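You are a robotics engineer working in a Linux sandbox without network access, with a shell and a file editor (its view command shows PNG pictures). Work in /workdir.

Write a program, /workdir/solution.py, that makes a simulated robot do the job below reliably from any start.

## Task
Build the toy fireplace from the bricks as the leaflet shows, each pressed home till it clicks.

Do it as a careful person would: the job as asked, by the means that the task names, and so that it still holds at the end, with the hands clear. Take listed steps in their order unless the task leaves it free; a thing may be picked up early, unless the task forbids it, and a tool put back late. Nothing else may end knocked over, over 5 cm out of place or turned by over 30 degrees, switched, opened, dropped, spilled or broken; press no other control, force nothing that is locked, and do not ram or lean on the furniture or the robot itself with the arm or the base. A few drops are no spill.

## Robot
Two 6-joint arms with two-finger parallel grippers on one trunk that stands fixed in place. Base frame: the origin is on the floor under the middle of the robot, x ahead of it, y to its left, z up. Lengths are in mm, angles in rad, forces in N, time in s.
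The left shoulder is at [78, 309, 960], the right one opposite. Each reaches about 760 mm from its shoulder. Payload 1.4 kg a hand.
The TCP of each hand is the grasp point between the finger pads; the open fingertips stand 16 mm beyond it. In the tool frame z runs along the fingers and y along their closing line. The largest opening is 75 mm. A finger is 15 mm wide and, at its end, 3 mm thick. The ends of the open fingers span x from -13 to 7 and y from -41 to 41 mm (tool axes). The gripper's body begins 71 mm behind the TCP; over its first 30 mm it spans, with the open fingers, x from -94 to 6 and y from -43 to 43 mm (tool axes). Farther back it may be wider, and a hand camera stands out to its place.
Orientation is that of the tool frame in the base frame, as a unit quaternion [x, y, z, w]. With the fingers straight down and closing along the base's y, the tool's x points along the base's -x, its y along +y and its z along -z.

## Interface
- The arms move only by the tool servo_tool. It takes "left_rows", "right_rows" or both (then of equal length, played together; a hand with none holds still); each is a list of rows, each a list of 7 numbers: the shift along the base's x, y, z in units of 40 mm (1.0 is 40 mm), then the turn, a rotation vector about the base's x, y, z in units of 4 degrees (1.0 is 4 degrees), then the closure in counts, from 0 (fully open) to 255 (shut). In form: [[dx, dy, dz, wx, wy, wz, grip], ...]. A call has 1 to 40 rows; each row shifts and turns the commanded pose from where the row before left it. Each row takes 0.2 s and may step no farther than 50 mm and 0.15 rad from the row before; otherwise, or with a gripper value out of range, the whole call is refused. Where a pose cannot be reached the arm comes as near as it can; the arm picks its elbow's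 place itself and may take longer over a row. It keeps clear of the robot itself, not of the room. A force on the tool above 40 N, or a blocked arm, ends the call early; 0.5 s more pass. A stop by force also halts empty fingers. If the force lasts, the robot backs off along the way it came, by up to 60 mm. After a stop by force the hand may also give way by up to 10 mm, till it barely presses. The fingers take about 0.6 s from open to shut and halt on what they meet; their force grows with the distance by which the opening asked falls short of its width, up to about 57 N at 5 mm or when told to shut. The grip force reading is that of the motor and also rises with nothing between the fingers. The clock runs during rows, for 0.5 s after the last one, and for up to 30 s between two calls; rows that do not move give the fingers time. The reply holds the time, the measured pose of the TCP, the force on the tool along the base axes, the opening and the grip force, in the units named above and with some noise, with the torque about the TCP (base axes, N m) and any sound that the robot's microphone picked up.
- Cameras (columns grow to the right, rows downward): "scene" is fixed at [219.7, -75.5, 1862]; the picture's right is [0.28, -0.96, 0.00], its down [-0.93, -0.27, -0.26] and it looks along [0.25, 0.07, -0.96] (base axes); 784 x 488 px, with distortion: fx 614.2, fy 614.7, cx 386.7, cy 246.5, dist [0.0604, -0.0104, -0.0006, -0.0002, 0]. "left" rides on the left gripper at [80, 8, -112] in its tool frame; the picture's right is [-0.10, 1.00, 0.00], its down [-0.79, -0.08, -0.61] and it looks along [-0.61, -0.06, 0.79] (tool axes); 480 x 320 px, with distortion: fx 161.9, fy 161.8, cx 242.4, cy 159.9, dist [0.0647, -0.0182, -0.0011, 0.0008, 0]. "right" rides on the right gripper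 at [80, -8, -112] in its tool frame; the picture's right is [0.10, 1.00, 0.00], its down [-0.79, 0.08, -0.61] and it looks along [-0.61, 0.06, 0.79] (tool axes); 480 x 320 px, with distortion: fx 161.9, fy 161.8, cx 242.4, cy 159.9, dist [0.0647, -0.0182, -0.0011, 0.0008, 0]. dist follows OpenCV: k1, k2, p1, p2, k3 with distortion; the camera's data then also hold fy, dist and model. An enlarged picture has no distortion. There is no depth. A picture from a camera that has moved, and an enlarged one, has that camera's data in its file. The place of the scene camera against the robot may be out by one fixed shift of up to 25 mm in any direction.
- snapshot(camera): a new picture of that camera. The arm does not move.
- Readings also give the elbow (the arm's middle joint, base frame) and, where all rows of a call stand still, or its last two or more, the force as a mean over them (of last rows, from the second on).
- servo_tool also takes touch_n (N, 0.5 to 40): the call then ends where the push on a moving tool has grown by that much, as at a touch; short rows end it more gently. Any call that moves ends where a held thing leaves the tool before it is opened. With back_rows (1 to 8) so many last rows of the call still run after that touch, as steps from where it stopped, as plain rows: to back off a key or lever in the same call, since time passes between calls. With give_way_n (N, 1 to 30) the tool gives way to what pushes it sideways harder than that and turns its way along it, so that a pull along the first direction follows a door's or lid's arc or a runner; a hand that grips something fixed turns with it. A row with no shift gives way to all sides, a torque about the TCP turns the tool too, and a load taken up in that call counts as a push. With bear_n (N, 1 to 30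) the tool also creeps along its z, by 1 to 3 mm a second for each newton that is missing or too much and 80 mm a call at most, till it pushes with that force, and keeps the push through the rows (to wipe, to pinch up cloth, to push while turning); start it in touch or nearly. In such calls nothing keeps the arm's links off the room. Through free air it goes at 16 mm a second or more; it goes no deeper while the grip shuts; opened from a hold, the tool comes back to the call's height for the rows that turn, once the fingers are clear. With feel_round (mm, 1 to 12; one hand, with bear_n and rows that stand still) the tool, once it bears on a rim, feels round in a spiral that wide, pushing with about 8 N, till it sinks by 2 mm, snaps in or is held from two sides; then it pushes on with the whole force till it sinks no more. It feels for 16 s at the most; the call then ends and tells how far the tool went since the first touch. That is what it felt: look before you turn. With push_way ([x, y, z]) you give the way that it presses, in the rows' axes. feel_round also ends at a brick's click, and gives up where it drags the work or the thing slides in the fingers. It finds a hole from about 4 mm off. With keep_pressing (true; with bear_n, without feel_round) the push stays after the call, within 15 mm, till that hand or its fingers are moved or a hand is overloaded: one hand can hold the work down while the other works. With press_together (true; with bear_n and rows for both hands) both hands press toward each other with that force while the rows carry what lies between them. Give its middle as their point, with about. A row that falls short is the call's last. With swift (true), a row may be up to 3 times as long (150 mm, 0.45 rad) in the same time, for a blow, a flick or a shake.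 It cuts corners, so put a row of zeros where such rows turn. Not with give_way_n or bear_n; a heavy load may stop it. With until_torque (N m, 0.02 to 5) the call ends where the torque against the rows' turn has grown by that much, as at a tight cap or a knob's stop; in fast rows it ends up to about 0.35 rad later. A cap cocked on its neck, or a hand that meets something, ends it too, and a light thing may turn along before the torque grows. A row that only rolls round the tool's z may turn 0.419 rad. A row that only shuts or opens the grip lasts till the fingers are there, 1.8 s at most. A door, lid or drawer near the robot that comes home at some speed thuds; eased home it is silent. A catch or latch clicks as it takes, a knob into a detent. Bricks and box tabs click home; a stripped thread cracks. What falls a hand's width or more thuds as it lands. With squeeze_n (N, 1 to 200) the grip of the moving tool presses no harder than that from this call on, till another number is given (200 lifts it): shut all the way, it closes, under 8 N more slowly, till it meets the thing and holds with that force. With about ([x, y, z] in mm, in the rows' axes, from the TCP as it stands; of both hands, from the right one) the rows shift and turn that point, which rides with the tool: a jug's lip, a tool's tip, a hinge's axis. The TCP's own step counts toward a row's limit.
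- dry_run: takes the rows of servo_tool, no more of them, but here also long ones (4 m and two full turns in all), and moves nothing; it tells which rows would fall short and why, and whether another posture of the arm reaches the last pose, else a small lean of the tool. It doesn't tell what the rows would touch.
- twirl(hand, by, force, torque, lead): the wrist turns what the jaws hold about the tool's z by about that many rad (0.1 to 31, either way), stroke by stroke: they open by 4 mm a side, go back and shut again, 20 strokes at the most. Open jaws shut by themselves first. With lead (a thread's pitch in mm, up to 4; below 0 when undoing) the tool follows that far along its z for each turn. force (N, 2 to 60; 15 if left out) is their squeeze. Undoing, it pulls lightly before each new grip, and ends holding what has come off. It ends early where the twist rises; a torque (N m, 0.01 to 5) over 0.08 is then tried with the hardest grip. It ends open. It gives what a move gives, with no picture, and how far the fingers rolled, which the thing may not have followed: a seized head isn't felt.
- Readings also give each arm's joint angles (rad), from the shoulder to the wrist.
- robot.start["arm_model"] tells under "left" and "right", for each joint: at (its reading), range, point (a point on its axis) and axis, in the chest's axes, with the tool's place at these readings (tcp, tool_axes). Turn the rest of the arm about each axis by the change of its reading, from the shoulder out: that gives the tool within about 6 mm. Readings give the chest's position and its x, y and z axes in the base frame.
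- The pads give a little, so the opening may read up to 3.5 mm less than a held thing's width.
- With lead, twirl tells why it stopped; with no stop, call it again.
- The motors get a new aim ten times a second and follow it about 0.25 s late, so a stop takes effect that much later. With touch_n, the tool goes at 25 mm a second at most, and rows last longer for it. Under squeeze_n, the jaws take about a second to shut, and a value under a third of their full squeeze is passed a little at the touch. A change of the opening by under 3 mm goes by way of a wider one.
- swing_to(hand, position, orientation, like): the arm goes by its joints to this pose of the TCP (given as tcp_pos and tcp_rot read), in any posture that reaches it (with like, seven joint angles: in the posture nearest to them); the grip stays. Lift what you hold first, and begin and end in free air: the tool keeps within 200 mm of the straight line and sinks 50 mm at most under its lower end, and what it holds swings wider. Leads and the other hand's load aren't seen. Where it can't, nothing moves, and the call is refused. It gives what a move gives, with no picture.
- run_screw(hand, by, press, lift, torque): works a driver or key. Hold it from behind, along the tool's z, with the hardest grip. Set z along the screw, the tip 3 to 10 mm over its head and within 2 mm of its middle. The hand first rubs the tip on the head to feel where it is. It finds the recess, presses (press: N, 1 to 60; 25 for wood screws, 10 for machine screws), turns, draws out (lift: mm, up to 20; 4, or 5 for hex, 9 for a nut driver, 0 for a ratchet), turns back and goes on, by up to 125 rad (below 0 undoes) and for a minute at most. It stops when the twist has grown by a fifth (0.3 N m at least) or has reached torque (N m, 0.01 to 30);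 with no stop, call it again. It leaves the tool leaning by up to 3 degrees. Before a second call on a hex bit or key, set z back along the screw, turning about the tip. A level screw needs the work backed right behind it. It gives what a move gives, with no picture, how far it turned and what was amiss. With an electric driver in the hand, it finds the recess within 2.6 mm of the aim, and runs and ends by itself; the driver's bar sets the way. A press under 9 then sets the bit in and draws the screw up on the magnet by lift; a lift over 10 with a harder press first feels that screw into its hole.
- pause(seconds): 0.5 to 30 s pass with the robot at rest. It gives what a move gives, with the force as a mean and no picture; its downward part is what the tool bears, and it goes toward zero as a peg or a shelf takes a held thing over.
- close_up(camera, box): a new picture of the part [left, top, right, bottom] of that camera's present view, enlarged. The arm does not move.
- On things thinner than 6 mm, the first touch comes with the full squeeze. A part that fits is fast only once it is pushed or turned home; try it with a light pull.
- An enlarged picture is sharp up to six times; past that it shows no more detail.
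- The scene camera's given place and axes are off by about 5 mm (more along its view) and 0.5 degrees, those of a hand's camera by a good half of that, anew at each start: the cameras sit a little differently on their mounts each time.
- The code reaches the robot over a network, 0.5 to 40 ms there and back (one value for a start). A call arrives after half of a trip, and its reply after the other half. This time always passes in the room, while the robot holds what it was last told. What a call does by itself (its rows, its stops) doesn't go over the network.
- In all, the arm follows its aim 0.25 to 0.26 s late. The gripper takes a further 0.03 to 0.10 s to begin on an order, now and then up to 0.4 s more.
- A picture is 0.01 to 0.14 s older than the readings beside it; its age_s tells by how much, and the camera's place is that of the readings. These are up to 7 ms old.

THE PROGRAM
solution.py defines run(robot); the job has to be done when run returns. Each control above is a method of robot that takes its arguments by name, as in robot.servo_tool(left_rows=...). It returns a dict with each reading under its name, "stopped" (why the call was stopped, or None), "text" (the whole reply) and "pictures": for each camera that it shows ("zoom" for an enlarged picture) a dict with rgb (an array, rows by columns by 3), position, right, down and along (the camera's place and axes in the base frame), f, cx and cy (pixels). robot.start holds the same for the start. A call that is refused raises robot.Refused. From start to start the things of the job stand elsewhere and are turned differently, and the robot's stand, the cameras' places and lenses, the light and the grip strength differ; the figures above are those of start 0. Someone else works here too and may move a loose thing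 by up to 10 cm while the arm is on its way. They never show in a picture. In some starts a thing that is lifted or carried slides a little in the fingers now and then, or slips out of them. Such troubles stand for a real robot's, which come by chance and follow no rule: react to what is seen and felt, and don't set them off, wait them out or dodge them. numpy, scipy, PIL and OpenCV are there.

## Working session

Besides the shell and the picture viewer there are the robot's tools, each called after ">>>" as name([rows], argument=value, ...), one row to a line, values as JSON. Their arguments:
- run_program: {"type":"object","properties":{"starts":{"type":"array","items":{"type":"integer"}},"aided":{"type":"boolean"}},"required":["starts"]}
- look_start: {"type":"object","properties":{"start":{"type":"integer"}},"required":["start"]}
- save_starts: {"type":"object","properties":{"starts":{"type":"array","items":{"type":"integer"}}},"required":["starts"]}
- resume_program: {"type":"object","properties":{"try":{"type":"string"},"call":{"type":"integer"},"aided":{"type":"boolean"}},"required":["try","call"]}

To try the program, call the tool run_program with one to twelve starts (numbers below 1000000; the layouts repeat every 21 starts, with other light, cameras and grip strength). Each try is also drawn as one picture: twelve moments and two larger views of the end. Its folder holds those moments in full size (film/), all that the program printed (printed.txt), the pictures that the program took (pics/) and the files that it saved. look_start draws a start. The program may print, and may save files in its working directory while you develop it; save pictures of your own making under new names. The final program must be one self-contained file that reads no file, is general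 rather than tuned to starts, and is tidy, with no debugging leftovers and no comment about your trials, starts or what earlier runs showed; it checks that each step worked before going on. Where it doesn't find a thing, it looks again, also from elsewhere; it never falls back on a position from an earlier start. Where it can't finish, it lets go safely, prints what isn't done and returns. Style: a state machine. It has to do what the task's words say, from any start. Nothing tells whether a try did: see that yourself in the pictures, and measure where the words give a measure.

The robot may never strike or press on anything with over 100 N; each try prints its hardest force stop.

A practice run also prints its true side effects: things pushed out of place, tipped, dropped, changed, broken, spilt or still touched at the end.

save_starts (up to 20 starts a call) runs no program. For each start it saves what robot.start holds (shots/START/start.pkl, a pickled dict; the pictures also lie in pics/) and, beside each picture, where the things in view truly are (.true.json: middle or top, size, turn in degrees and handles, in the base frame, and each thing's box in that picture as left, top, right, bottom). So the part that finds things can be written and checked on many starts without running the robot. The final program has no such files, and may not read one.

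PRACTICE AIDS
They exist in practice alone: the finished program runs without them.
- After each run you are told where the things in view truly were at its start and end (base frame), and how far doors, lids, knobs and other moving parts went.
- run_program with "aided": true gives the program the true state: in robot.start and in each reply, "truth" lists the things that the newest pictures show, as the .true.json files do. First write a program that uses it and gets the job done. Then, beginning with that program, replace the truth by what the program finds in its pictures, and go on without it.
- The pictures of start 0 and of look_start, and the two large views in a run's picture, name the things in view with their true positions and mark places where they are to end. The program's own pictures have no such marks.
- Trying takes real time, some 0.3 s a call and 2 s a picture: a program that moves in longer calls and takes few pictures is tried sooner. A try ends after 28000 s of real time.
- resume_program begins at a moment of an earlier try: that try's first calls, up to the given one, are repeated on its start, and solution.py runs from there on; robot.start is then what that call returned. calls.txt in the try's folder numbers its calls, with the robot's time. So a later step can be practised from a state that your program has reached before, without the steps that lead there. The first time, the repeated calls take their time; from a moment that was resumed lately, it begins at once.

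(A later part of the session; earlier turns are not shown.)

```bash
cd /workdir && sed -n 1,300p src/f_plan.py
```

```text
# ---------------------------------------------------------------- planning

LEAD_IN = 3.2
HOVER = 32.0
NEVER = 1e6
TRUNK_FRONT = 150.0


class Grasp:
    """The hand's pose on a brick. It is tilted about the closing line, toward the camera's side if positive."""

    def __init__(self, spin, tilt, place, width, cost=0.0, firm=True):
        self.spin, self.tilt, self.width, self.firm = spin, tilt, width, firm
        self.cost = cost + (tilt / 30) ** 2
        self.tool = (shift(*place) @ turn(z=spin * DEG) @ shift(z=7 * abs(np.sin(tilt * DEG)))
                     @ turn(y=-tilt * DEG) @ FINGERS_DOWN @ shift(z=-TIP))


@functools.lru_cache(None)
def grasps_of(shape):
    """The ways to hold an upright brick by its sides, without those that its symmetry repeats.

    A hold by the ends of a long brick, or by the low front of a sloped one, does for shifting it but is not firm.
    """
    found = []
    for spin, tilt in itertools.product(range(0, round(shape.period / DEG), 90), (0, 10, -10, 20, -20, 30, 40)):
        width = 2 * shape.half[1 - spin // 90 % 2]
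        by_front = shape.form == "slope" and spin % 180 > 0
        heights = ((3.0, 0),) if shape.height == PLATE or by_front else ((7.5, 0), (12.8, 0.8))
        offsets = (0, 3.5, -3.5) if shape is WHITE else (0, 6, -6)
        if shape.form == "round":
            heights, offsets = ((9.5, 0),), (-1.5,)
        if width < 50 and not by_front:
            for offset, (height, cost) in itertools.product(offsets, heights):
                place = carry(turn(z=spin * DEG), (offset, 0, height))
                found.append(Grasp(spin, tilt, place, width, cost + abs(offset) / 20))
        elif width < WIDEST - 10:
            found.append(Grasp(spin, tilt, UP * heights[0][0], width, 2, firm=False))
    return found


def freehand(tool, width, cost=0.0):
    """A grasp with any pose of the hand."""
    grasp = Grasp(0, 0, (0, 0, 0), width, cost)
    grasp.tool = tool
    return grasp


def pinch_points(shape):
    """The middles, closing lines and widths at which the fingers get two opposite faces of a brick."""
    inside = lambda points: np.min([solid.gap(points) for solid in shape.solids], 0).max() < 0
    ends = np.clip(shape.half - 8, 0, None)
    for closing, (width, end) in zip((np.eye(4), turn(z=np.pi / 2)), zip(2 * shape.half[::-1], ends)):
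        pads = np.c_[COMPASS[:, 0] * 2, np.full(4, width / 2 - 0.8), COMPASS[:, 1] * 2.5]
        for along, height in itertools.product({-end, 0, end}, {PLATE / 2, shape.height / 2, shape.height - PLATE / 2}):
            T = closing @ shift(along, 0, height)
            if width < WIDEST - 10 and inside(carry(T, np.vstack([pads, -pads]))):
                yield T, width
    for x, y, _ in shape.studs if shape.form in ("slope", "arch") else ():
        if inside(np.array([(x, y, 1)])):
            yield shift(x, y, (shape.height + STUD_HEIGHT) / 2) @ turn(x=np.pi / 2), shape.height + STUD_HEIGHT


@functools.lru_cache(None)
def holds_of(shape):
    """The ways to hold a brick from any side. Those in which the pads cover little of it cost more."""
    found, spots = [], np.array([(x, 0, z) for z in np.arange(TIP - 1, -10, -2) for x in np.arange(5.5, z - 23, -2)])
    for (T, width), tilt, flip in itertools.product(pinch_points(shape), range(0, 360, 10), (0, np.pi)):
        tool = T @ turn(y=tilt * DEG) @ turn(z=flip) @ shift(z=2 - TIP)
        pads = [carry(tool, spots + (0, side * (width / 2 - STUD_HEIGHT - 0.5), 0)) for side in (-1, 1)]
        cover = min(np.sum(np.min([solid.gap(pad) for solid in shape.solids], 0) < 0) for pad in pads)
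        if cover > 8 and carry(inv(tool), shape.corners)[:, 2].min() > -30:
            found.append(freehand(tool, width, 40 / cover + width / 40))
    return found


def settled(shape, downs):
    """How far from upright (rad) a brick comes to rest when it is let go with these directions of its own downward."""
    corners = shape.hull.corners - shape.middle
    for _ in range(50):
        pivots = corners[(downs @ corners.T).argmax(-1)]
        downs = unit(downs - 2 * DEG * unit(pivots - downs * dot(pivots, downs)[..., None]))
    return np.arccos(-downs[..., 2])


@functools.lru_cache(None)
def releases_of(shape, grasp):
    """The best attitudes in which a hand can leave a brick on the table, each after a cost for how it will lie."""
    tools = np.array([turn(x=lean * DEG) @ turn(y=-tilt * DEG) @ FINGERS_DOWN for tilt in range(-60, 71, 10)
                      for lean in (0, 45, -45, 55, -55)[:5 if abs(tilt) < 30 else 1]])
    places = tools @ inv(grasp.tool)
    feet = lowest(places, shape.hull.corners)
    drops = np.clip(feet - lowest(tools, hand_corners(grasp.width + 12)) + 1, 0, None)
    places[:, :3, 3] = -places[:, :3, :3] @ shape.middle
    places[:, 2, 3] += drops - lowest(places, shape.hull.corners)
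    downs = -places[:, 2, :3]
    rests = settled(shape, unit(downs + 0.1 * np.vstack([np.eye(3), -np.eye(3)])[:, None])).mean(0)
    costs = 8 * rests + 4 * np.abs(rests - np.arccos(-downs[:, 2].clip(-1, 1))) + drops / 3 + 3 * (1 + tools[:, 2, 2])
    return [(costs[k], places[k]) for k in np.argsort(costs) if drops[k] < 10][:6]


def on_tiptoe(spin, tilt, place, width, cost):
    """A grasp in which the lowest parts of the fingertips, rather than their middles, are at the place."""
    return Grasp(spin, tilt, place + carry(turn(z=spin * DEG), (4.5 * np.sign(tilt), 0, 0)), width, cost)


@functools.lru_cache(None)
def presses_of(shape):
    """The ways to stand the fingertips on a brick's studs, each with the point that they bear on."""
    found, tops = [], shape.studs + UP * STUD_HEIGHT
    for spin, tilt in itertools.product(range(0, 360, 15 if shape.form == "round" else 90), (0, 10, -10, 20, 30)):
        across = tops[:, spin // 90 % 2]
        rows = [tops[across == line] for line in np.unique(across)]
        width = {1: 0, 3: 2 * PITCH - 3}.get(len(rows[0]), PITCH - 3)
        for studs in rows + [tops] * (tilt == 0 and len(rows) % 2 == 0):
            found.append((on_tiptoe(spin, tilt, studs.mean(0), width, 0.5 * (width == 0)), studs.mean(0)))
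    return found


STUD_GRIPS = [on_tiptoe(spin, tilt, (x, y, PLATE + 0.6), PITCH + 2 * STUD_RADIUS, np.hypot(x, y) / 60)
              for spin in range(0, 360, 90) for tilt in (0, 10, 20, 30, 40)
              for x, y in (itertools.product((-56, -24, 24, 56), (-32, 0, 32)) if spin % 180 == 0
                           else itertools.product((-64, -32, 0, 32, 64), (-40, -8, 8, 40)))]


@functools.lru_cache(None)
def berth_of(goal, built):
    """The sidestep that keeps a brick farthest from its neighbours on its way down, and the gap that it leaves."""
    points = skin_of(parts_of(built))
    points = points[points[:, 2] > goal.place[2, 3] + 5]
    options = []
    for step in 2.8 * np.array(list(itertools.product((0, 1, -1), (0, 1, -1), (0,)))):
        beside = np.abs(carry(inv(shift(*step) @ goal.place), points)[:, :2]) - goal.shape.half
        options.append((step, beside.max(1).min(initial=3.2)))
    return max(options, key=lambda option: option[1] - 0.1 * norm(option[0]))


def headroom(goal, built):
    """How high over its goal a brick is clear of all that is built."""
    top = max(place[2, 3] + shape.height for shape, place in parts_of(built)) + STUD_HEIGHT
    return top + 14 - goal.place[2, 3]


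def blindness(shape, place, tool, things):
    """A cost for how much the things hide a brick from the camera of a hand at this pose."""
    view = shift(*-carry(tool, (80, 0, -112)))
    tops = carry(view @ place, (shape.studs[:, None] + COMPASS * 6).reshape(-1, 3) + UP * STUD_HEIGHT)
    return 12 * np.any([kind.hull.moved(view @ T).hides(tops, -0.5) for kind, T in things], 0).mean()


@functools.lru_cache(None)
def fittings(goal, built):
    """The holds with which the hand fits in at a goal: grasps, the brick's poses, openings to let go, and costs."""
    points, (sidestep, berth), found = skin_of(parts_of(built)), berth_of(goal, built), []
    for grasp, twin in itertools.product(grasps_of(goal.shape), goal.shape.twins):
        tool = shift(z=LEAD_IN * (goal.shape is HEARTH)) @ goal.place @ twin @ grasp.tool
        for spare, cost in ((9, 0), (5, 0.7)) if grasp.firm and grasp.tilt <= 30 else ():
            gap = clearance(tool, (grasp.width, grasp.width + spare), points, 0)
            if gap > 1.4 and clearance(shift(*sidestep + 9 * UP) @ tool, (grasp.width,), points, 0) > 1.4:
                cost += 5 * (berth < 2) + grasp.cost + (grasp.tilt / 20) ** 2 + max(0, 3 - gap) / 2
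                for drop in (0, BRICK) if goal.shape is CANDLE else (0,):
                    cost += blindness(goal.shape, shift(z=-drop) @ goal.place, tool, parts_of(built))
                found.append((grasp, goal.place @ twin, grasp.width + spare, cost))
                break
    return sorted(found, key=lambda item: item[-1])


def fits_in(move, built):
    """Whether the hand, as it now holds the piece, has room to set it on its studs."""
    tool = shift(z=LEAD_IN) @ move.target @ inv(move.held)
    return clearance(tool, (move.grasp.width,), skin_of(parts_of(built)), 0) > 0.3


def strain(arm, tools, rise=HOVER):
    """The cost of reaching each pose from above; it grows toward the ends of the arm's reach, and where it failed."""
    room = np.minimum(arm.room(tools), arm.room(shift(z=rise) @ tools))
    rear = (tools[..., 0, :3] @ np.vstack([PALM.corners, BOOM.corners]).T).min(-1) + tools[..., 0, 3]
    usable = (room > 0.05) & (tools[..., 1, 3] * arm.outward > -150) & (rear > TRUNK_FRONT)
    misses = sum(((tools[..., :3, :3] * missed[:3, :3]).sum((-1, -2)) > 2.7)
                 & (norm(tools[..., :2, 3] - missed[:2, 3]) < 30) for missed in arm.missed)
    return np.where(usable, np.clip(0.2 - room, 0, 1) * 5 + 2.0 * misses ** 2, NEVER)


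def at_spots(spots, yaws):
    poses = np.tile(np.array([turn(z=yaw) for yaw in yaws]), (len(spots), 1, 1, 1))
    poses[..., :3, 3] = spots[:, None]
    return poses


class Move:
    """One arm takes a piece from its pose to a target; with a goal, that target is on the base plate."""

    def __init__(self, arm, piece, grasp, start, opening, target, release, goal=None):
        self.arm, self.piece, self.grasp, self.start, self.opening = arm, piece, grasp, start, opening
        self.target, self.release, self.goal = target, release, goal
        self.held, self.holding, self.placed, self.attitude = None, False, False, np.eye(4)
        self.carrier, self.presses, self.chances, self.cocked = arm, [], 7, np.zeros(2)


class Site:
    """What is known of the table, the base plate and the bricks, and the moves that this allows."""

    def __init__(self, arms, base):
        self.arms, self.table, self.plate = arms, Table(base[2, 3]), Piece(BASE, base)
        self.built, self.loose, self.doubts = [], [], []
        self.dice = np.random.default_rng(1)

    def model(self):
        return [(shape, self.plate.place @ place) for shape, place in parts_of(self.built)]

    def when_needed(self, kind):
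        """The site as it will be when the last brick of this kind is fetched."""
        site, last = copy.copy(self), max(k for k, goal in enumerate(GOALS) if goal.shape is kind)
        site.built = list(dict.fromkeys(self.built + GOALS[:last]))
        site.loose = [piece for piece in self.loose if any(goal.shape is piece.shape for goal in GOALS[last:])]
        return site

    def things(self, but=None):
        loose = [(piece.shape, piece.place) for piece in self.loose if piece is not but]
        return loose if but is self.plate else self.model() + loose

    def in_sight(self, piece, tool):
        """Whether the camera of a hand at this pose sees all of the loose piece past the model."""
        return not blindness(piece.shape, shift(z=-piece.shape.height) @ piece.place, tool, self.model()[1:])

    def obstacles(self, but=None):
        fence = self.table.fence
        if but and but.fallen:
            fence = fence[norm(fence - but.middle) > 60]
        return np.vstack([skin_of(self.things(but)), fence])

    def first_hit(self, eye, spot):
        """Where a brick would lie, on the model or on the table, that the eye sees in front of a spot of the table."""
        line = eye + np.outer(np.linspace(0, 1, 100), spot - eye)
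        inside = np.any([shape.hull.gap(carry(inv(place), line)) < 0 for shape, place in self.model()], 0)
        height = line[inside, 2].max(initial=spot[2]) + 11
        return line[np.abs(line[:, 2] - height).argmin()]

    def topmost(self):
        """The bricks of the model that bear no other."""
        def bears(goal, other):
            studs = carry(inv(other.place) @ goal.place, goal.shape.studs)
            return other.shape.hull.gap(studs + UP).min() < 0

        return [goal for goal in self.built if not any(bears(goal, other) for other in self.built if other is not goal)]

    def loose_for(self, goal):
        return [piece for piece in self.loose if piece.shape is goal.shape and not piece.fallen]

    def spare(self, kind):
        """How many more loose bricks of this kind are known than are still needed."""
        needed = [goal.shape for goal in GOALS if goal not in self.built]
        return sum(piece.shape is kind for piece in self.loose) - needed.count(kind)

    def missing(self):
        return [kind for kind in KINDS if self.spare(kind) < 0]

    def enter(self, piece):
        skin = carry(piece.place, piece.shape.skin)
        self.loose = [other for other in self.loose if other.shape.hull.gap(carry(inv(other.place), skin)).min() > -2]
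        self.loose.append(piece)
        self.doubts = [doubt for doubt in self.doubts if norm(doubt - piece.middle) > 30]

    def doubt(self, place):
        """Notes a place for a closer look, unless a known brick accounts for it."""
        if all(norm(place - other) > 30 for other in self.doubts + [piece.middle for piece in self.loose]):
            self.doubts.append(place)

    def lose(self, piece):
        if piece in self.loose:
            self.loose.remove(piece)
        self.doubts.append(np.r_[piece.middle[:2], self.table.level])

    def outlook(self, bases):
        """For poses of the base plate, the cost of building the rest there, and the goal to go on with at the first."""
        @functools.lru_cache(None)
        def cost(goal, built):
            best, tried = np.full(len(bases), NEVER), set()
            for grasp, place, _, own in fittings(goal, built):
                kind = grasp.tilt, round(yaw_of(place @ turn(z=grasp.spin * DEG)) / (45 * DEG))
                todo = best > own
                if kind not in tried and todo.any():
                    tried.add(kind)
                    reach = np.min([strain(arm, bases[todo] @ (place @ grasp.tool), headroom(goal, built))
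                                    for arm in self.arms], 0)
                    best[todo] = np.minimum(best[todo], own + reach)
            return best

        total, next_goal, built = 0, None, frozenset(self.built)
        for step in LEAFLET:
            orders = list(itertools.permutations([goal for goal in step if goal not in built]))
            if orders[0]:
                costs = np.array([sum(cost(goal, built.union(order[:k])) for k, goal in enumerate(order))
                                  for order in orders])
                total, next_goal = total + costs.min(0), next_goal or orders[costs[:, 0].argmin()][0]
            built = built.union(step)
        return total, next_goal

    def picks(self, pieces, onward):
```

```bash
cd /workdir && sed -n 300,545p src/f_plan.py
```

```text
    def picks(self, pieces, onward):
        """The ways to take up one of the pieces, cheapest first, given the onward cost for each arm and grasp."""
        options = []
        for piece, ((arm, grasp), later) in itertools.product(pieces, onward.items()):
            starts = piece.place @ piece.shape.twins
            costs = strain(arm, starts @ grasp.tool) + grasp.cost + later + piece.failures
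            options += [(cost, arm, piece, grasp, start) for cost, start in zip(costs, starts) if cost < NEVER]
        points = {piece: self.obstacles(piece) for piece in pieces}
        for cost, arm, piece, grasp, start in sorted(options, key=lambda option: option[0])[:400]:
            for spare, margin in ((18, 4), (10, 2)) if self.in_sight(piece, start @ grasp.tool) else ():
                opening = min(grasp.width + spare, WIDEST)
                if clearance(start @ grasp.tool, (grasp.width, opening), points[piece], self.table.level) > margin:
                    yield cost, Move(arm, piece, grasp, start, opening, None, min(grasp.width + 12, WIDEST))
                    break

    def at_hand(self, piece):
        return any(self.picks([piece], dict.fromkeys(itertools.product(self.arms, grasps_of(piece.shape)), 0)))

    def shut_off(self, piece):
        """Whether no hand will get at the piece when its turn comes, should the model creep a little toward it."""
        site = self.when_needed(piece.shape)
        site.plate = Piece(BASE, shift(*12 * unit((piece.middle - self.plate.middle)[:2])) @ self.plate.place)
        return not site.at_hand(piece)

    def free_spots(self, piece, keep_out=None):
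        """Places on the table with room for the piece, and a cost for how cramped each is."""
        spots = self.table.places((self.table.inset > piece.shape.radius + 14)
                                  & (np.indices(self.table.top.shape) % 8 == 0).all(0))
        spots = spots[np.min([norm(spots[:, :2] - arm.chain.foot) for arm in self.arms], 0) < 570]
        points = self.obstacles(piece) if keep_out is None else np.vstack([self.obstacles(), keep_out])
        berth = cKDTree(points[:, :2]).query(spots[:, :2])[0] - piece.shape.radius
        return spots[berth > 14], np.clip(45 - berth[berth > 14], 0, None) / 30

    def reach_map(self, shape, spots):
        """For each arm and grasp, the cost of reaching the shape at each spot, twin and yaw; and those poses."""
        poses = at_spots(spots, np.arange(24) * 15 * DEG).reshape(len(spots), len(shape.twins), -1, 4, 4)
        plain = {}
        for arm, grasp in itertools.product(self.arms, grasps_of(shape)):
            if (arm, grasp.spin, grasp.tilt) not in plain:
                cost = strain(arm, poses @ grasp.tool)
                plain[arm, grasp.spin, grasp.tilt] = np.where(cost < 0.4, 2 * cost, NEVER)
        return {(arm, grasp): plain[arm, grasp.spin, grasp.tilt]
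                for arm in self.arms for grasp in grasps_of(shape)}, poses

    def set_down(self, piece, onward=None, keep_out=None):
        """The cheapest move that puts the piece down where it can be taken on; its cost comes first."""
        spots, cramped = self.free_spots(piece, keep_out)
        if piece.fallen or not len(spots):
            return NEVER, None
        reach, poses = self.reach_map(piece.shape, spots)
        ahead = self.when_needed(piece.shape)
        points = np.vstack([self.obstacles(piece), skin_of(ahead.model())])
        detour = (2.5 + cramped + norm(spots - piece.middle) / 500 + norm(spots - self.plate.middle) / 500)[:, None]

        def posed(hold, spot, yaw):
            place = poses[spot, reach[hold][spot, :, yaw].argmin(), yaw]
            there, tool = Piece(piece.shape, place), place @ hold[1].tool
            if (clearance(tool, (hold[1].width, hold[1].width + 18), points, self.table.level) > 7
                    and ahead.in_sight(there, tool) and not self.shut_off(there)):
                return place
            return None

        for _ in range(2):
            takers = [hold for hold, cost in (onward or {}).items() if cost < NEVER]
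            later = np.array([reach[hold].min(1) + hold[1].cost + onward[hold] for hold in takers] or [0 * detour])
            totals = {hold: cost.min(1) + later.min(0) + detour for hold, cost in reach.items()}
            onward = {hold: total.min() for hold, total in totals.items()}
            for cost, move in itertools.islice(self.picks([piece], onward), 8):
                total = totals[move.arm, move.grasp]
                for spot, yaw in zip(*np.unravel_index(np.argsort(total, axis=None)[:80], total.shape)):
                    if total[spot, yaw] >= NEVER:
                        break
                    move.target = posed((move.arm, move.grasp), spot, yaw)
                    if move.target is not None and (
                            not takers or posed(takers[later[:, spot, yaw].argmin()], spot, yaw) is not None):
                        return cost, move
        return NEVER, None

    def resting_place(self, move):
        """Where the hand can easily put the piece down, the way it holds it; None if there is no such place."""
        (spots, cramped), points = self.free_spots(move.piece), self.obstacles(move.piece)
        places = at_spots(spots, np.arange(12) * 30 * DEG) @ move.attitude
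        tools = places @ inv(move.held)
        cramped += np.abs(norm(spots[:, :2] - move.arm.chain.foot) - 420) / 200 + 40 / self.table.inset[self.table.cells(spots)]
        costs = strain(move.arm, tools) + cramped[:, None] + self.dice.uniform(0, 1, 12)
        for index in zip(*np.unravel_index(np.argsort(costs, axis=None)[:200], costs.shape)):
            if costs[index] < NEVER and clearance(tools[index], (move.grasp.width, move.release), points, -NEVER) > 5:
                return places[index]
        return None

    def righting(self, piece):
        """The move that leaves a fallen brick nearest to upright, or else at a handier place; None if it cannot be held."""
        start = min(piece.place @ piece.shape.twins, key=lambda twin: abs(twin[2, 1]))
        points, level, options = self.obstacles(piece), self.table.level, []
        for grasp in holds_of(piece.shape):
            tool = start @ grasp.tool
            if tool[2, 2] > -0.6 or abs(tool[2, 1]) > 0.65:
                continue
            opening = first_of(width for width in np.minimum(grasp.width + np.array([18, 10]), WIDEST)
                               if lowest(tool, hand_corners(width)) > level + 1
                               and clearance(tool, (grasp.width, width), points, level) > 1.5)
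            for arm in self.arms if opening else ():
                cost = strain(arm, np.array([tool, backed_off(tool, HOVER)]), 0).sum() + grasp.cost + 3 * abs(tool[2, 1])
                cost += blindness(piece.shape, start, tool, self.things(piece)) + (opening < grasp.width + 11)
                for later, attitude in releases_of(piece.shape, grasp) if cost < NEVER else ():
                    move = Move(arm, piece, grasp, start, opening, None, min(grasp.width + 12, WIDEST))
                    move.held, move.attitude = inv(grasp.tool), attitude
                    options.append((cost + later, move))
        for _, move in sorted(options, key=lambda option: option[0]):
            move.target = self.resting_place(move)
            if move.target is not None:
                return move
        return None

    def fetch(self, goal):
        """The next move on the cheapest way of a loose brick to the goal; None if there is none."""
        pieces, ends, onward = self.loose_for(goal), {}, {}
        for (grasp, place, release, cost), arm in itertools.product(fittings(goal, frozenset(self.built)), self.arms):
            cost = cost + strain(arm, self.plate.place @ place @ grasp.tool, headroom(goal, self.built))
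            if cost < onward.get((arm, grasp), NEVER):
                onward[arm, grasp], ends[arm, grasp] = cost, (place, release, goal)
        best = next(self.picks(pieces, onward), (NEVER, None))
        if best[1]:
            best[1].target, best[1].release, best[1].goal = ends[best[1].arm, best[1].grasp]
        if onward and best[0] > min(onward.values()) + 3.5:
            best = min([best] + [self.set_down(piece, onward) for piece in pieces], key=lambda item: item[0])
        return best[1]

    def in_the_way(self, piece, target):
        """The outline that a piece sweeps on its slide to the target, and the other pieces within it."""
        way = [between(piece.place, target, t) for t in np.linspace(0, 1, 9)]
        swept = Solid(np.vstack([carry(place, piece.shape.corners) + rise * UP for place in way[1:] for rise in (-99, 99)]))
        blockers = [other for other in self.loose + [self.plate]
                    if other is not piece and swept.gap(carry(other.place, other.shape.skin)).min() < 7]
        return skin_of([(piece.shape, place) for place in way]), blockers

    def better_place(self, away_from=None):
        """The move that slides the base plate to where the rest is cheapest to build; its cost comes first."""
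        base, grid = self.plate.place, np.arange(-200, 201, 20)
        spots = base[:3, 3] + np.array([(x, y, 0) for x in grid for y in grid])
        if away_from:
            spots = spots[norm(spots - away_from.middle) > norm(base[:3, 3] - away_from.middle) + 35]
        spots = spots[np.min([norm(spots[:, :2] - arm.chain.foot) for arm in self.arms], 0) < 540]
        yaws = np.arange(-45, 46, 15) * DEG
        targets = at_spots(spots, yaw_of(base) + yaws).reshape(-1, 4, 4)
        costs = (4 + norm(spots - base[:3, 3])[:, None] / 40 + np.abs(yaws) * 3).ravel()
        corners = np.array([carry(target, BASE.corners) for target in targets])
        keep = self.table.inset[self.table.cells(corners)].min(1) > 18
        targets, costs = targets[keep], costs[keep]
        if not len(targets):
            return NEVER, None
        costs = costs + np.min([self.outlook(targets @ twin)[0] for twin in BASE.twins[:1 if self.built else 2]], 0)
        chosen = [k for k in np.argsort(costs)[:150] if costs[k] < NEVER]
        ranked = sorted((costs[k] + 2.5 * len(self.in_the_way(self.plate, targets[k])[1]), k) for k in chosen)
        points = np.vstack([self.obstacles(self.plate), skin_of(self.model()[1:])])
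        grips = [grasp for grasp in STUD_GRIPS if clearance(base @ grasp.tool, (30,), points, self.table.level) > 4]
        tools, own = np.array([grasp.tool for grasp in grips]), np.array([grasp.cost for grasp in grips])
        for cost, k in ranked if grips else ():
            reach = np.array([strain(arm, base @ tools) + strain(arm, targets[k] @ tools) + own for arm in self.arms])
            if reach.min() < NEVER:
                arm, grip = np.unravel_index(reach.argmin(), reach.shape)
                return cost, Move(self.arms[arm], self.plate, grips[grip], base, 28.2, targets[k], 29.0)
        return NEVER, None

    def raking(self, piece):
        """The next move toward drawing a piece nearer under the closed fingertips; None if there is none."""
        options, points, rest = [], self.obstacles(piece), copy.copy(self)
        rest.loose = [other for other in self.loose if other is not piece]
        top = carry(piece.place, piece.shape.hull.corners)
        top = np.r_[top[top[:, 2] > top[:, 2].max() - 2, :2].mean(0), top[:, 2].max()]
        for arm, veer, share in itertools.product(self.arms, range(-60, 61, 20), (1, 0.5)):
            out = top[:2] - arm.chain.foot
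            facing = shift(*top) @ turn(z=np.arctan2(out[1], out[0]))
            pull = shift(*(facing @ turn(z=veer * DEG))[:3, 0] * -share * np.clip(norm(out) - 590, 50, 130))
            end, cost = pull @ piece.place, None
            for tilt, roll in itertools.product(range(20, 61, 5), (90, -90)):
                tool = facing @ shift(x=4) @ turn(y=-tilt * DEG) @ turn(z=roll * DEG) @ FINGERS_DOWN @ shift(z=-TIP)
                way = np.array([between(tool, pull @ tool, t) for t in (0, 0.5, 1)])
                own = strain(arm, way[::2], 20).sum() + tilt / 15
                if own < NEVER and min(clearance(shift(z=4) @ T, (0,), points, self.table.level) for T in way) > 3:
                    if cost is None:
                        blockers = self.in_the_way(piece, end)[1]
                        cost = NEVER * (self.plate in blockers) + 3 * len(blockers) + abs(veer) / 40 + 3 * (1 - share)
                        cost += 2 * (not rest.at_hand(Piece(piece.shape, end)))
                    grasp = freehand(inv(piece.place) @ tool, 0)
                    own += cost + 5 * (not self.in_sight(piece, tool))
                    options.append((own, Move(arm, piece, grasp, piece.place, 0, end, 0)))
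        best = [move for cost, move in sorted(options, key=lambda option: option[0])[:3] if cost < NEVER]
        return first_of(map(self.cleared, best))

    def pressing(self, move):
        """The arm, and the pose of its fingertips, with which to push the piece home: on its high side if it is cocked."""
        points, options = skin_of(parts_of(self.built)), []
        high = unit(move.cocked) * min(150 * norm(move.cocked), 12)
        for arm, (grasp, point) in itertools.product(self.arms, presses_of(move.goal.shape)):
            tool = self.plate.place @ move.target @ grasp.tool
            cost = strain(arm, tool, headroom(move.goal, self.built)) + grasp.cost + 2 * (arm is not move.arm)
            cost += norm(point[:2] - high) / 3 + 1.5 * move.presses.count(grasp)
            if cost < NEVER and clearance(move.target @ grasp.tool, (grasp.width,), points, 0) > 2:
                cost += blindness(move.goal.shape, move.target, move.target @ grasp.tool, parts_of(self.built))
                options.append((cost + 0.3 * norm(to_twist(inv(arm.tool) @ tool)[3:]), arm, grasp))
        if not options:
            raise Trouble(f"no fingertip gets onto the {move.goal.shape.name}")
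        return min(options, key=lambda option: option[0])[1:]

    def cleared(self, slide):
        """The slide if its way is free, else a move that takes a brick out of its way."""
        swept, blockers = self.in_the_way(slide.piece, slide.target)
        return self.set_down(blockers[0], keep_out=swept)[1] if blockers else slide

    def bring_in(self, piece):
        """A move that helps to get at a piece that no hand can take up: it is raked, or the base plate makes room."""
        move = self.raking(piece)
        if move is None and norm(piece.middle - self.plate.middle) < 200:
            slide = self.better_place(away_from=piece)[1]
            return slide and self.cleared(slide)
        return move

    def make_room(self):
        """A move that takes a brick off the part of the table where one arm hands over to the other."""
        spots = self.table.places(self.table.inset > 40)
        middle = spots[np.max([norm(spots[:, :2] - arm.chain.foot) for arm in self.arms], 0).argmin()]
        zone = spots[norm(spots - middle) < 90]
        crowd = sorted(self.loose, key=lambda piece: norm(piece.middle - middle))
        return first_of(self.set_down(piece, keep_out=zone)[1] for piece in crowd if norm(piece.middle - middle) < 100)

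    def next_move(self):
        """What to do next toward the leaflet's next brick; None if nothing helps."""
        fallen = [piece for piece in self.loose if piece.fallen]
        move = first_of(map(self.righting, fallen)) or first_of(map(self.bring_in, fallen))
        if move:
            return move
        if not self.built:
            ways = self.plate.place @ BASE.twins
            self.plate.place = ways[np.argmin(self.outlook(ways)[0] - ways[:, 0, 1])]
        (cost,), goal = self.outlook(self.plate.place[None])
        if cost > (NEVER if self.built else 10):
            better, slide = self.better_place()
            move = self.cleared(slide) if better < cost else None
            if move:
                return move
        hemmed_in = (piece for piece in self.loose if not piece.fallen and self.shut_off(piece))
        return (first_of(self.set_down(piece)[1] or self.bring_in(piece) for piece in hemmed_in)
                or self.fetch(goal)
                or first_of(self.bring_in(piece) for piece in self.loose_for(goal) if not self.at_hand(piece))
                or self.make_room())
```

```bash
cd /workdir && sed -n 1,370p src/g_builder.py
```

```text
# ---------------------------------------------------------------- the state machine

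State = enum.Enum("State", "FIND_PLATE CALIBRATE SURVEY CHOOSE SEARCH RAKE DRAG PICK SET_DOWN TUMBLE CARRY "
                           "SEAT CHECK PRESS RETAKE MEND INSPECT RECOVER WITHDRAW DONE")

LOOKING = 46.0
LIGHT_PUSH = 4.0
SUNK, ASTRAY = 2.0, 2.5
PATIENCE = 14


def bell(x, width):
    return np.exp(-0.5 * (x / width) ** 2)


def plumb(touches):
    """Corrects the last gauged offset along the line of sight, where the camera judges worst.

    At each touch (the camera's place, the offset, the load), the piece stood either on top of the studs or,
    lined up with them, lower down.
    """
    eye, off, _ = touches[-1]
    distances = norm(off - eye) + np.linspace(-4, 4, 81)
    odds = -2 * np.log1p((distances - norm(off - eye)) ** 2)
    for age, (place, seen, pushed) in enumerate(touches[::-1]):
        spots = place + distances[:, None] * unit(seen - place)
        aside, height = norm(spots[:, :2]), spots[:, 2]
        on_top = bell(height - STUD_HEIGHT, np.where(height > STUD_HEIGHT, 0.8, 0.25))
        lined_up = bell(aside, 0.25) * bell(height - np.clip(height, 0, SUNK if pushed else LEAD_IN), 0.3)
        odds += 0.6 ** age * np.log(on_top + 12 * lined_up + 0.04)
    return eye + distances[odds.argmax()] * unit(off - eye)


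class Builder:
    """Each state is the method of the same name; it does its step, checks it, and names the next state."""

    def __init__(self, robot):
        self.sounds = []
        self.arms = [Arm(robot, side, self.sounds) for side in ("right", "left")]
        self.dice = np.random.default_rng(0)
        self.out = set(self.arms)
        self.site = self.base = self.move = None
        self.setbacks, self.plate_lost, self.finished = 0, True, False
        self.latched_before, self.mended = 0, set()

    @property
    def latched(self):
        """How many bricks hold: each clicks as it goes home and pops as it comes loose."""
        return self.sounds.count("click") - self.sounds.count("pop")

    @property
    def clicked(self):
        return self.latched > self.latched_before

    def step(self, state):
        return getattr(self, state.name.lower())()

    def run(self):
        state = State.FIND_PLATE
        while state is not State.DONE:
            try:
                state = self.step(state)
            except Exception as trouble:
                print(f"{state.name}: {trouble}")
                self.setbacks += 1
                state = State.RECOVER if self.setbacks <= PATIENCE else State.WITHDRAW

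    # ------------------------------------------------------------ moving about

    def in_turn(self):
        """The arms, first the one that is at work."""
        return sorted(self.arms, key=lambda arm: arm not in self.out)

    def travel(self, arm, end):
        """Takes an arm to a pose, high enough to clear all things. The other arm makes room first."""
        for other in self.out - {arm}:
            self.park(other)
        self.out.add(arm)
        self.cruise(arm, end)

    def load(self, arm):
        """The move, if this arm holds its piece."""
        return self.move if self.move and self.move.arm is arm and self.move.holding else None

    def park(self, arm):
        self.cruise(arm, shift(230, arm.outward * 450, arm.chain.shoulder[1]) @ turn(z=0.6 * arm.outward) @ FINGERS_DOWN)
        self.out.discard(arm)

    def cruise(self, arm, end):
        if self.site is None:
            return arm.follow(arm.swing(end, min(arm.tool[2, 3], end[2, 3])))
        load = self.load(arm)
        points, level, options = self.site.obstacles(load and load.piece), self.site.table.level, []

        def berth(tool):
            gap = clearance(tool, (arm.width, arm.opening), points, level)
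            if not load:
                return gap
            hull = load.piece.shape.hull.moved(tool @ load.held)
            return min(gap, hull.gap(points).min(), hull.corners[:, 2].min() - level)

        wanted = min(berth(arm.tool) - 1, berth(end) - 1, 15)
        for height in level + np.array([65, 90, 120, 150, 180, 220, 270]):
            way = arm.swing(end, height)
            options.append((min(map(berth, way)), way))
            if options[-1][0] >= wanted:
                break
        return arm.follow(max(options, key=lambda option: option[0])[1])

    def lookouts(self, arm):
        for out, side, rise, tilt in ((420, -160, 90, 24), (420, 160, 90, 24), (230, 160, 75, 8), (230, -160, 75, 8)):
            x, y = arm.chain.foot + (out, side * arm.outward)
            roll = self.dice.uniform(-0.4, 0.4) if self.setbacks > 4.5 else 0
            yield shift(x, y, arm.chain.shoulder[1] + rise) @ turn(y=-tilt * DEG) @ turn(z=roll) @ FINGERS_DOWN

    def vantage(self, arm, place, roll=0.0, heights=(100, 200)):
        """A pose from which the arm's camera sees the place past the fingers; None if it reaches none."""
        facing = turn(z=np.arctan2(*(place[:2] - arm.chain.foot)[::-1]))
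        points = self.site.obstacles() if self.site else np.zeros((0, 3))
        for lean, tilt, across, height in self.dice.uniform((-0.2, -0.1, -0.5, heights[0]),
                                                            (0.2, 0.6, 0.5, heights[1]), (600, 4)):
            tool = facing @ turn(x=lean, y=-tilt) @ turn(z=roll) @ FINGERS_DOWN
            camera = tool @ arm.mount
            ray = camera[:3, :3] @ (across, -0.45, 1)
            tool[:3, 3] = place - camera[:3, 3] + ray * (height + camera[2, 3]) / ray[2]
            if (250 < tool[0, 3] < max(place[0] + 30, 350) and norm(ray[:2]) < -1.1 * ray[2] and arm.room(tool) > 0.1
                    and clearance(tool, (WIDEST,), points, place[2]) > 18):
                return tool
        return None

    def stand_over(self, place, heights):
        """Brings a camera, the nearer one if it can, to where it sees the place well."""
        for arm in sorted(self.arms, key=lambda arm: norm(place[:2] - arm.chain.foot) - 80 * (arm in self.out)):
            tool = self.vantage(arm, place, self.dice.uniform(-0.8, 0.8), heights)
            if tool is not None:
                self.travel(arm, tool)
                return arm
        return None

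    def let_go(self, rise):
        """Opens the fingers and lifts the hand. Where studs stop the fingertips, it rises a little first."""
        move, arm = self.move, self.move.arm
        for extra in (0, 0.5, 3, 6):
            arm.grip(min(move.release + extra, WIDEST), free=False)
            move.holding = False
            if arm.width > move.release - 2:
                return arm.lift(rise)
            arm.lift(3)
        raise Trouble("the fingers do not open")

    # ------------------------------------------------------------ looking

    def screens(self, arm):
        load = self.load(arm)
        return arm.screens() + ([load.piece.shape.hull.moved(inv(arm.eye) @ load.held)] if load else [])

    def spot_plate(self, arm):
        """The base plate's pose, wherever the arm's camera now sees it; else None."""
        picture = arm.enlarge(np.r_[0, 0, arm.view.size])
        stats = cv2.connectedComponentsWithStats(green_mask(picture.rgb))[2][1:]
        for x, y, w, h, area in stats[np.argsort(-stats[:, cv2.CC_STAT_AREA])[:2]]:
            if area > 100 and self.site:
                place = on_level(picture, arm.camera, (x + w / 2, y + h / 2), self.site.table.level)
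                near = arm.look_at(place, 1.7 * BASE.radius)
                base = find_model(near, arm.camera, self.screens(arm), parts_of(self.site.built), place)
                if base is not None:
                    return levelled(base)
            elif area > 300:
                near = arm.look(picture.rays(list(itertools.product((x - 8, x + w + 8), (y - 8, y + h + 8)))))
                seen = find_base(near, arm.camera, arm.screens())
                if seen is not None:
                    return levelled(arm.camera @ seen)
        return None

    def known(self, arm):
        """The hand's parts and all known things, in the frame of its camera."""
        return arm.screens() + [shape.hull.moved(inv(arm.camera) @ place) for shape, place in self.site.things()]

    def scan(self, arm):
        """Looks over the table from where the arm is: strikes off bricks that are gone and enters new ones."""
        site, camera, (w, h) = self.site, arm.camera, arm.view.size
        pictures = [arm.enlarge((left, 0, left + 0.53 * w, 0.53 * h)) for left in (0, 0.47 * w)]
        patches = site.table.add(pictures, camera, arm.screens(), arm.table_colour, site.things())
        site.loose = [piece for piece in site.loose if not site.table.lacks(piece, camera)]
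        for middle, radius in patches:
            if arm.sees(middle, radius) and radius < 90:
                picture = arm.look_at(middle, radius + 32)
                for piece in identify(picture, camera, self.known(arm), arm.table_colour, middle, radius + 25):
                    site.enter(piece)
            site.doubt(middle)
        for kind in site.missing() if site.table.inset.any() else ():
            self.seek_fallen(arm, pictures, kind)

    def seek_fallen(self, arm, pictures, kind):
        """Looks closely at what has a missing brick's colour: the brick may lie there any way up."""
        site, camera = self.site, arm.camera
        alike = [shape.hull.moved(inv(camera) @ place) for shape, place in site.things()
                 if shape is not BASE and (place[2, 3] < site.table.level + 3 or norm(shape.colour - kind.colour) < 0.8)]
        spots = site.table.suspects(kind, pictures, camera, arm.screens() + alike, arm.table_colour)
        places = [site.first_hit(camera[:3, 3], spot) for spot in spots]
        for place in [place for place in places if arm.sees(place, kind.radius)][:3 + int(self.setbacks / 3)]:
            kinds = [other for other in site.missing() if (other.colour == kind.colour).all()]
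            if kind in kinds:
                picture = arm.look_at(place, 1.4 * max(other.radius for other in kinds) + 25)
                piece = recognise(picture, camera, self.known(arm), kinds, place, site.table.level)
                if piece:
                    site.enter(piece)

    def look_at_model(self, arm):
        """Corrects the base plate's pose from a picture of all of it."""
        parts, view = parts_of(self.site.built), inv(arm.camera)
        picture = arm.look(carry(view @ self.base, skin_of(parts) * (1.2, 1.3, 1)))
        fit = fit_model(picture, parts, view @ self.base, self.screens(arm), 13, turns=3, count=3)
        self.plate_lost = fit.quality < 0.68
        if self.plate_lost:
            raise Trouble("the base plate is not where it was")
        self.note_base(arm.camera @ fit.T)
        return fit

    def note_base(self, base):
        self.base, self.site.plate.place = base, levelled(base, self.site.table.level)

    def sight(self, span):
        """Takes a close look at the piece of the move, which lies loose, and corrects its pose."""
        move, arm, shape = self.move, self.move.arm, self.move.piece.shape
        if shape is BASE:
            fit = self.look_at_model(arm)
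        else:
            picture, view = arm.look_at(carry(move.start, shape.middle), shape.radius + span + 5), inv(arm.camera)
            walls = [kind.hull.moved(view @ place) for kind, place in self.site.model()[1:]]
            spread = LOOSE / 2 if move.piece.fallen else (5, 5, 2 + span / 3, 0.01, 0.01, 0.1)
            fit = fit_parts(picture, alone(shape), view @ move.start, arm.screens() + walls, span, spread,
                            (7, 6, 5, 4) if span > 5 else (5, 4), np.arange(-2, 3) * min(span / shape.radius / 4, 0.15),
                            axes_across(move.start[2]), count=2)
            if fit.quality < 0.64 and span < 20:
                return self.sight(20)
            if fit.quality < 0.55:
                self.site.lose(move.piece)
                raise Trouble(f"the {shape.name} is not where it was")
        move.piece.place = move.start = arm.camera @ fit.T if move.piece.fallen else levelled(arm.camera @ fit.T)

    def gauge(self, span=3.0, again=True):
        """Measures the piece under the hand against its goal; gives its offset (base plate's axes)."""
        move, arm, parts = self.move, self.move.arm, parts_of(self.site.built)
        shape, seen = move.piece.shape, inv(arm.eye) @ move.held
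        ring = COMPASS * (shape.radius + 14 + span)
        foot = carry(inv(arm.camera) @ self.base, move.target[:3, 3] * (1, 1, 0) + ring)
        picture = arm.look(np.vstack([carry(seen, shape.middle + ring), foot]))
        model = fit_model(picture, parts, inv(arm.camera) @ self.base, arm.screens() + [shape.hull.moved(seen)],
                          span, turns=1, count=2)
        if model.quality < 0.7 and again:
            self.look_at_model(arm)
            return self.gauge(again=False)
        walls = [solid.moved(model.T @ place) for kind, place in parts for solid in kind.solids
                 if place[2, 3] + kind.height > move.target[2, 3] + 1]
        if move.holding:
            piece = self.fit_in_hand(picture, walls)
        else:
            piece = best_of(fit_parts(picture, alone(shape), seen, arm.screens() + walls, reach, spread, count=2)
                            for reach, spread in ((0, STEADY), (5, 4 * STEADY)))
        if len(piece.outline) < 40:
            piece.T, piece.quality = seen, 1
        if min(piece.quality, model.quality) < 0.55:
            raise Trouble(f"the {shape.name} is not seen at its place")
        self.note_base(arm.camera @ model.T)
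        move.held = arm.eye @ piece.T
        return (inv(model.T) @ piece.T - move.target)[:3, 3]

    def check_grip(self):
        move, width = self.move, self.move.arm.width
        if abs(width + 1.2 - move.grasp.width) > 3:
            raise Trouble(f"the fingers stand {width:.0f} mm apart, which does not fit the {move.piece.shape.name}")

    def fit_in_hand(self, picture, walls=()):
        """Fits the held piece. If it is not plainly where it was, it has slid or turned between the pads."""
        move, arm = self.move, self.move.arm
        seek = functools.partial(fit_parts, picture, alone(move.piece.shape), inv(arm.eye) @ move.held,
                                 arm.screens() + list(walls))
        fit = seek(0, STEADY)
        for enough, span, turns, count in ((0.8, 5, (0,), 2), (0.7, 14, np.arange(-6, 7) * 5 * DEG, 4)):
            if fit.quality < enough:
                slid = seek(span, 4 * STEADY, turns=turns, axes=axes_across(move.held[1]), count=count)
                fit = slid if slid.quality > fit.quality + 0.08 else fit
        return fit

    def look_in_hand(self):
        """Measures how the piece sits in the fingers. Tells if it was made out."""
        move, arm, shape = self.move, self.move.arm, self.move.piece.shape
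        self.check_grip()
        fit = self.fit_in_hand(arm.look_at(carry(arm.tool @ move.held, shape.middle), shape.radius + 12))
        if fit.quality > 0.6:
            move.held = arm.eye @ fit.T
        return fit.quality > 0.6

    # ------------------------------------------------------------ handling

    def reach_for_piece(self):
        """Brings the open hand down to its grasp of the move's piece, looking at it on the way."""
        move, arm = self.move, self.move.arm
        arm.opening = move.opening
        self.travel(arm, backed_off(move.start @ move.grasp.tool, HOVER))
        self.sight(9)
        tip = carry(move.start @ move.grasp.tool, UP * TIP)
        above = carry(move.start, move.piece.shape.hull.corners)[:, 2].max() + 4 - tip[2]
        leeway = np.array([1.6, min(1.6, (move.opening - move.grasp.width) / 3), 1 + move.piece.shape.height / 40])
        for rise, slack in ((above, (1.5, 1.2, 3)), (0, 1)):
            for attempt in range(5):
                arm.follow([backed_off(move.start @ move.grasp.tool, rise)], pace=8)
                self.sight(3)
                miss = (inv(backed_off(move.start @ move.grasp.tool, rise)) @ arm.tool)[:3, 3]
                if (np.abs(miss) < leeway * slack * (1 + attempt / 5)).all():
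                    break
        move.held = inv(arm.tool) @ move.start
        if norm(miss) > 4:
            raise Trouble(f"the fingers do not get down beside the {move.piece.shape.name}")

    def take_hold(self, rise):
        """Shuts the fingers, which brings the piece to the middle between them, and lifts it."""
        move, arm = self.move, self.move.arm
        arm.grip(0, free=False)
        self.check_grip()
        move.held = shift(y=-carry(move.held, move.piece.shape.middle)[1]) @ move.held
        move.holding, move.placed = True, False
        arm.lift(rise)
        self.check_grip()

    def over_goal(self, offset):
        """The hand's pose that brings the piece to its goal, but for an offset (base plate's axes)."""
        return self.base @ shift(*offset) @ self.move.target @ inv(self.move.held)

    def line_up(self, offset, tolerance):
        for attempt in range(3):
            self.move.arm.follow([self.over_goal(offset)], pace=6)
            miss = self.gauge() - offset
            if miss[2] > (3.5 if attempt else 6):
                raise Trouble(f"something is under the {self.move.piece.shape.name}")
            if norm(miss[:2]) < tolerance and miss[2] < 3.5:
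                break

    def bear(self, offsets, forces, yaws=0.0, points=0.0):
        """Puts forces on the piece, one after the other; each at an offset from its goal, a yaw, and a point on it."""
        move, arm, reads, each = self.move, self.move.arm, [], np.zeros_like(forces)
        for offset, force, yaw, point in zip(each + offsets, forces, each[:, 0] + yaws, each + points):
            stand = arm.reading_for(self.over_goal(offset) @ move.held @ turn(z=yaw) @ inv(move.held))
            reads.append(arm.leaning(stand, self.base[:3, :3] @ force, carry(move.held, point)))
        arm.play(reads, rest=2, free=False)

    def feel(self, touches, pushed=False):
        """Gauges a piece that stands on the model, which may have slid along with it."""
        move, arm = self.move, self.move.arm
        adrift = (arm.tool @ move.held - self.base @ move.target)[:2, 3]
        self.base = shift(*adrift / 2) @ self.base
        seen = self.gauge(min(8, 3 + norm(adrift) / 2))
        if not move.holding:
            return seen
        eye = (inv(self.base) @ arm.camera)[:3, 3] - carry(move.target, move.piece.shape.middle)
        touches[len(touches) - pushed:] = [(eye, seen, pushed)]
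        off = plumb(touches)
        move.held = pose((inv(arm.tool) @ self.base)[:3, :3] @ (off - seen)) @ move.held
        return off

    def nudge(self, aside, pushed):
        """Wriggles the piece sideways, so that it drops onto the studs. After a push the arm first unloads."""
        shares = np.array([0, 0, 0.3, 0.6, 0.8, 1, 1, 1, 1, 0.5, 0])
        loads = np.r_[[0.0 if pushed else 1.0] * 2, np.ones(9)]
        yaws = np.r_[0, 0, 0.5, -1, 1, -1, 1, -1, 0.9, -0.7, 0.2] * (0.5 / self.move.piece.shape.radius + 0.4 * DEG)
        self.bear(UP * STUD_HEIGHT, LIGHT_PUSH * (np.outer(shares, aside) - np.outer(loads, UP)), yaws)
```

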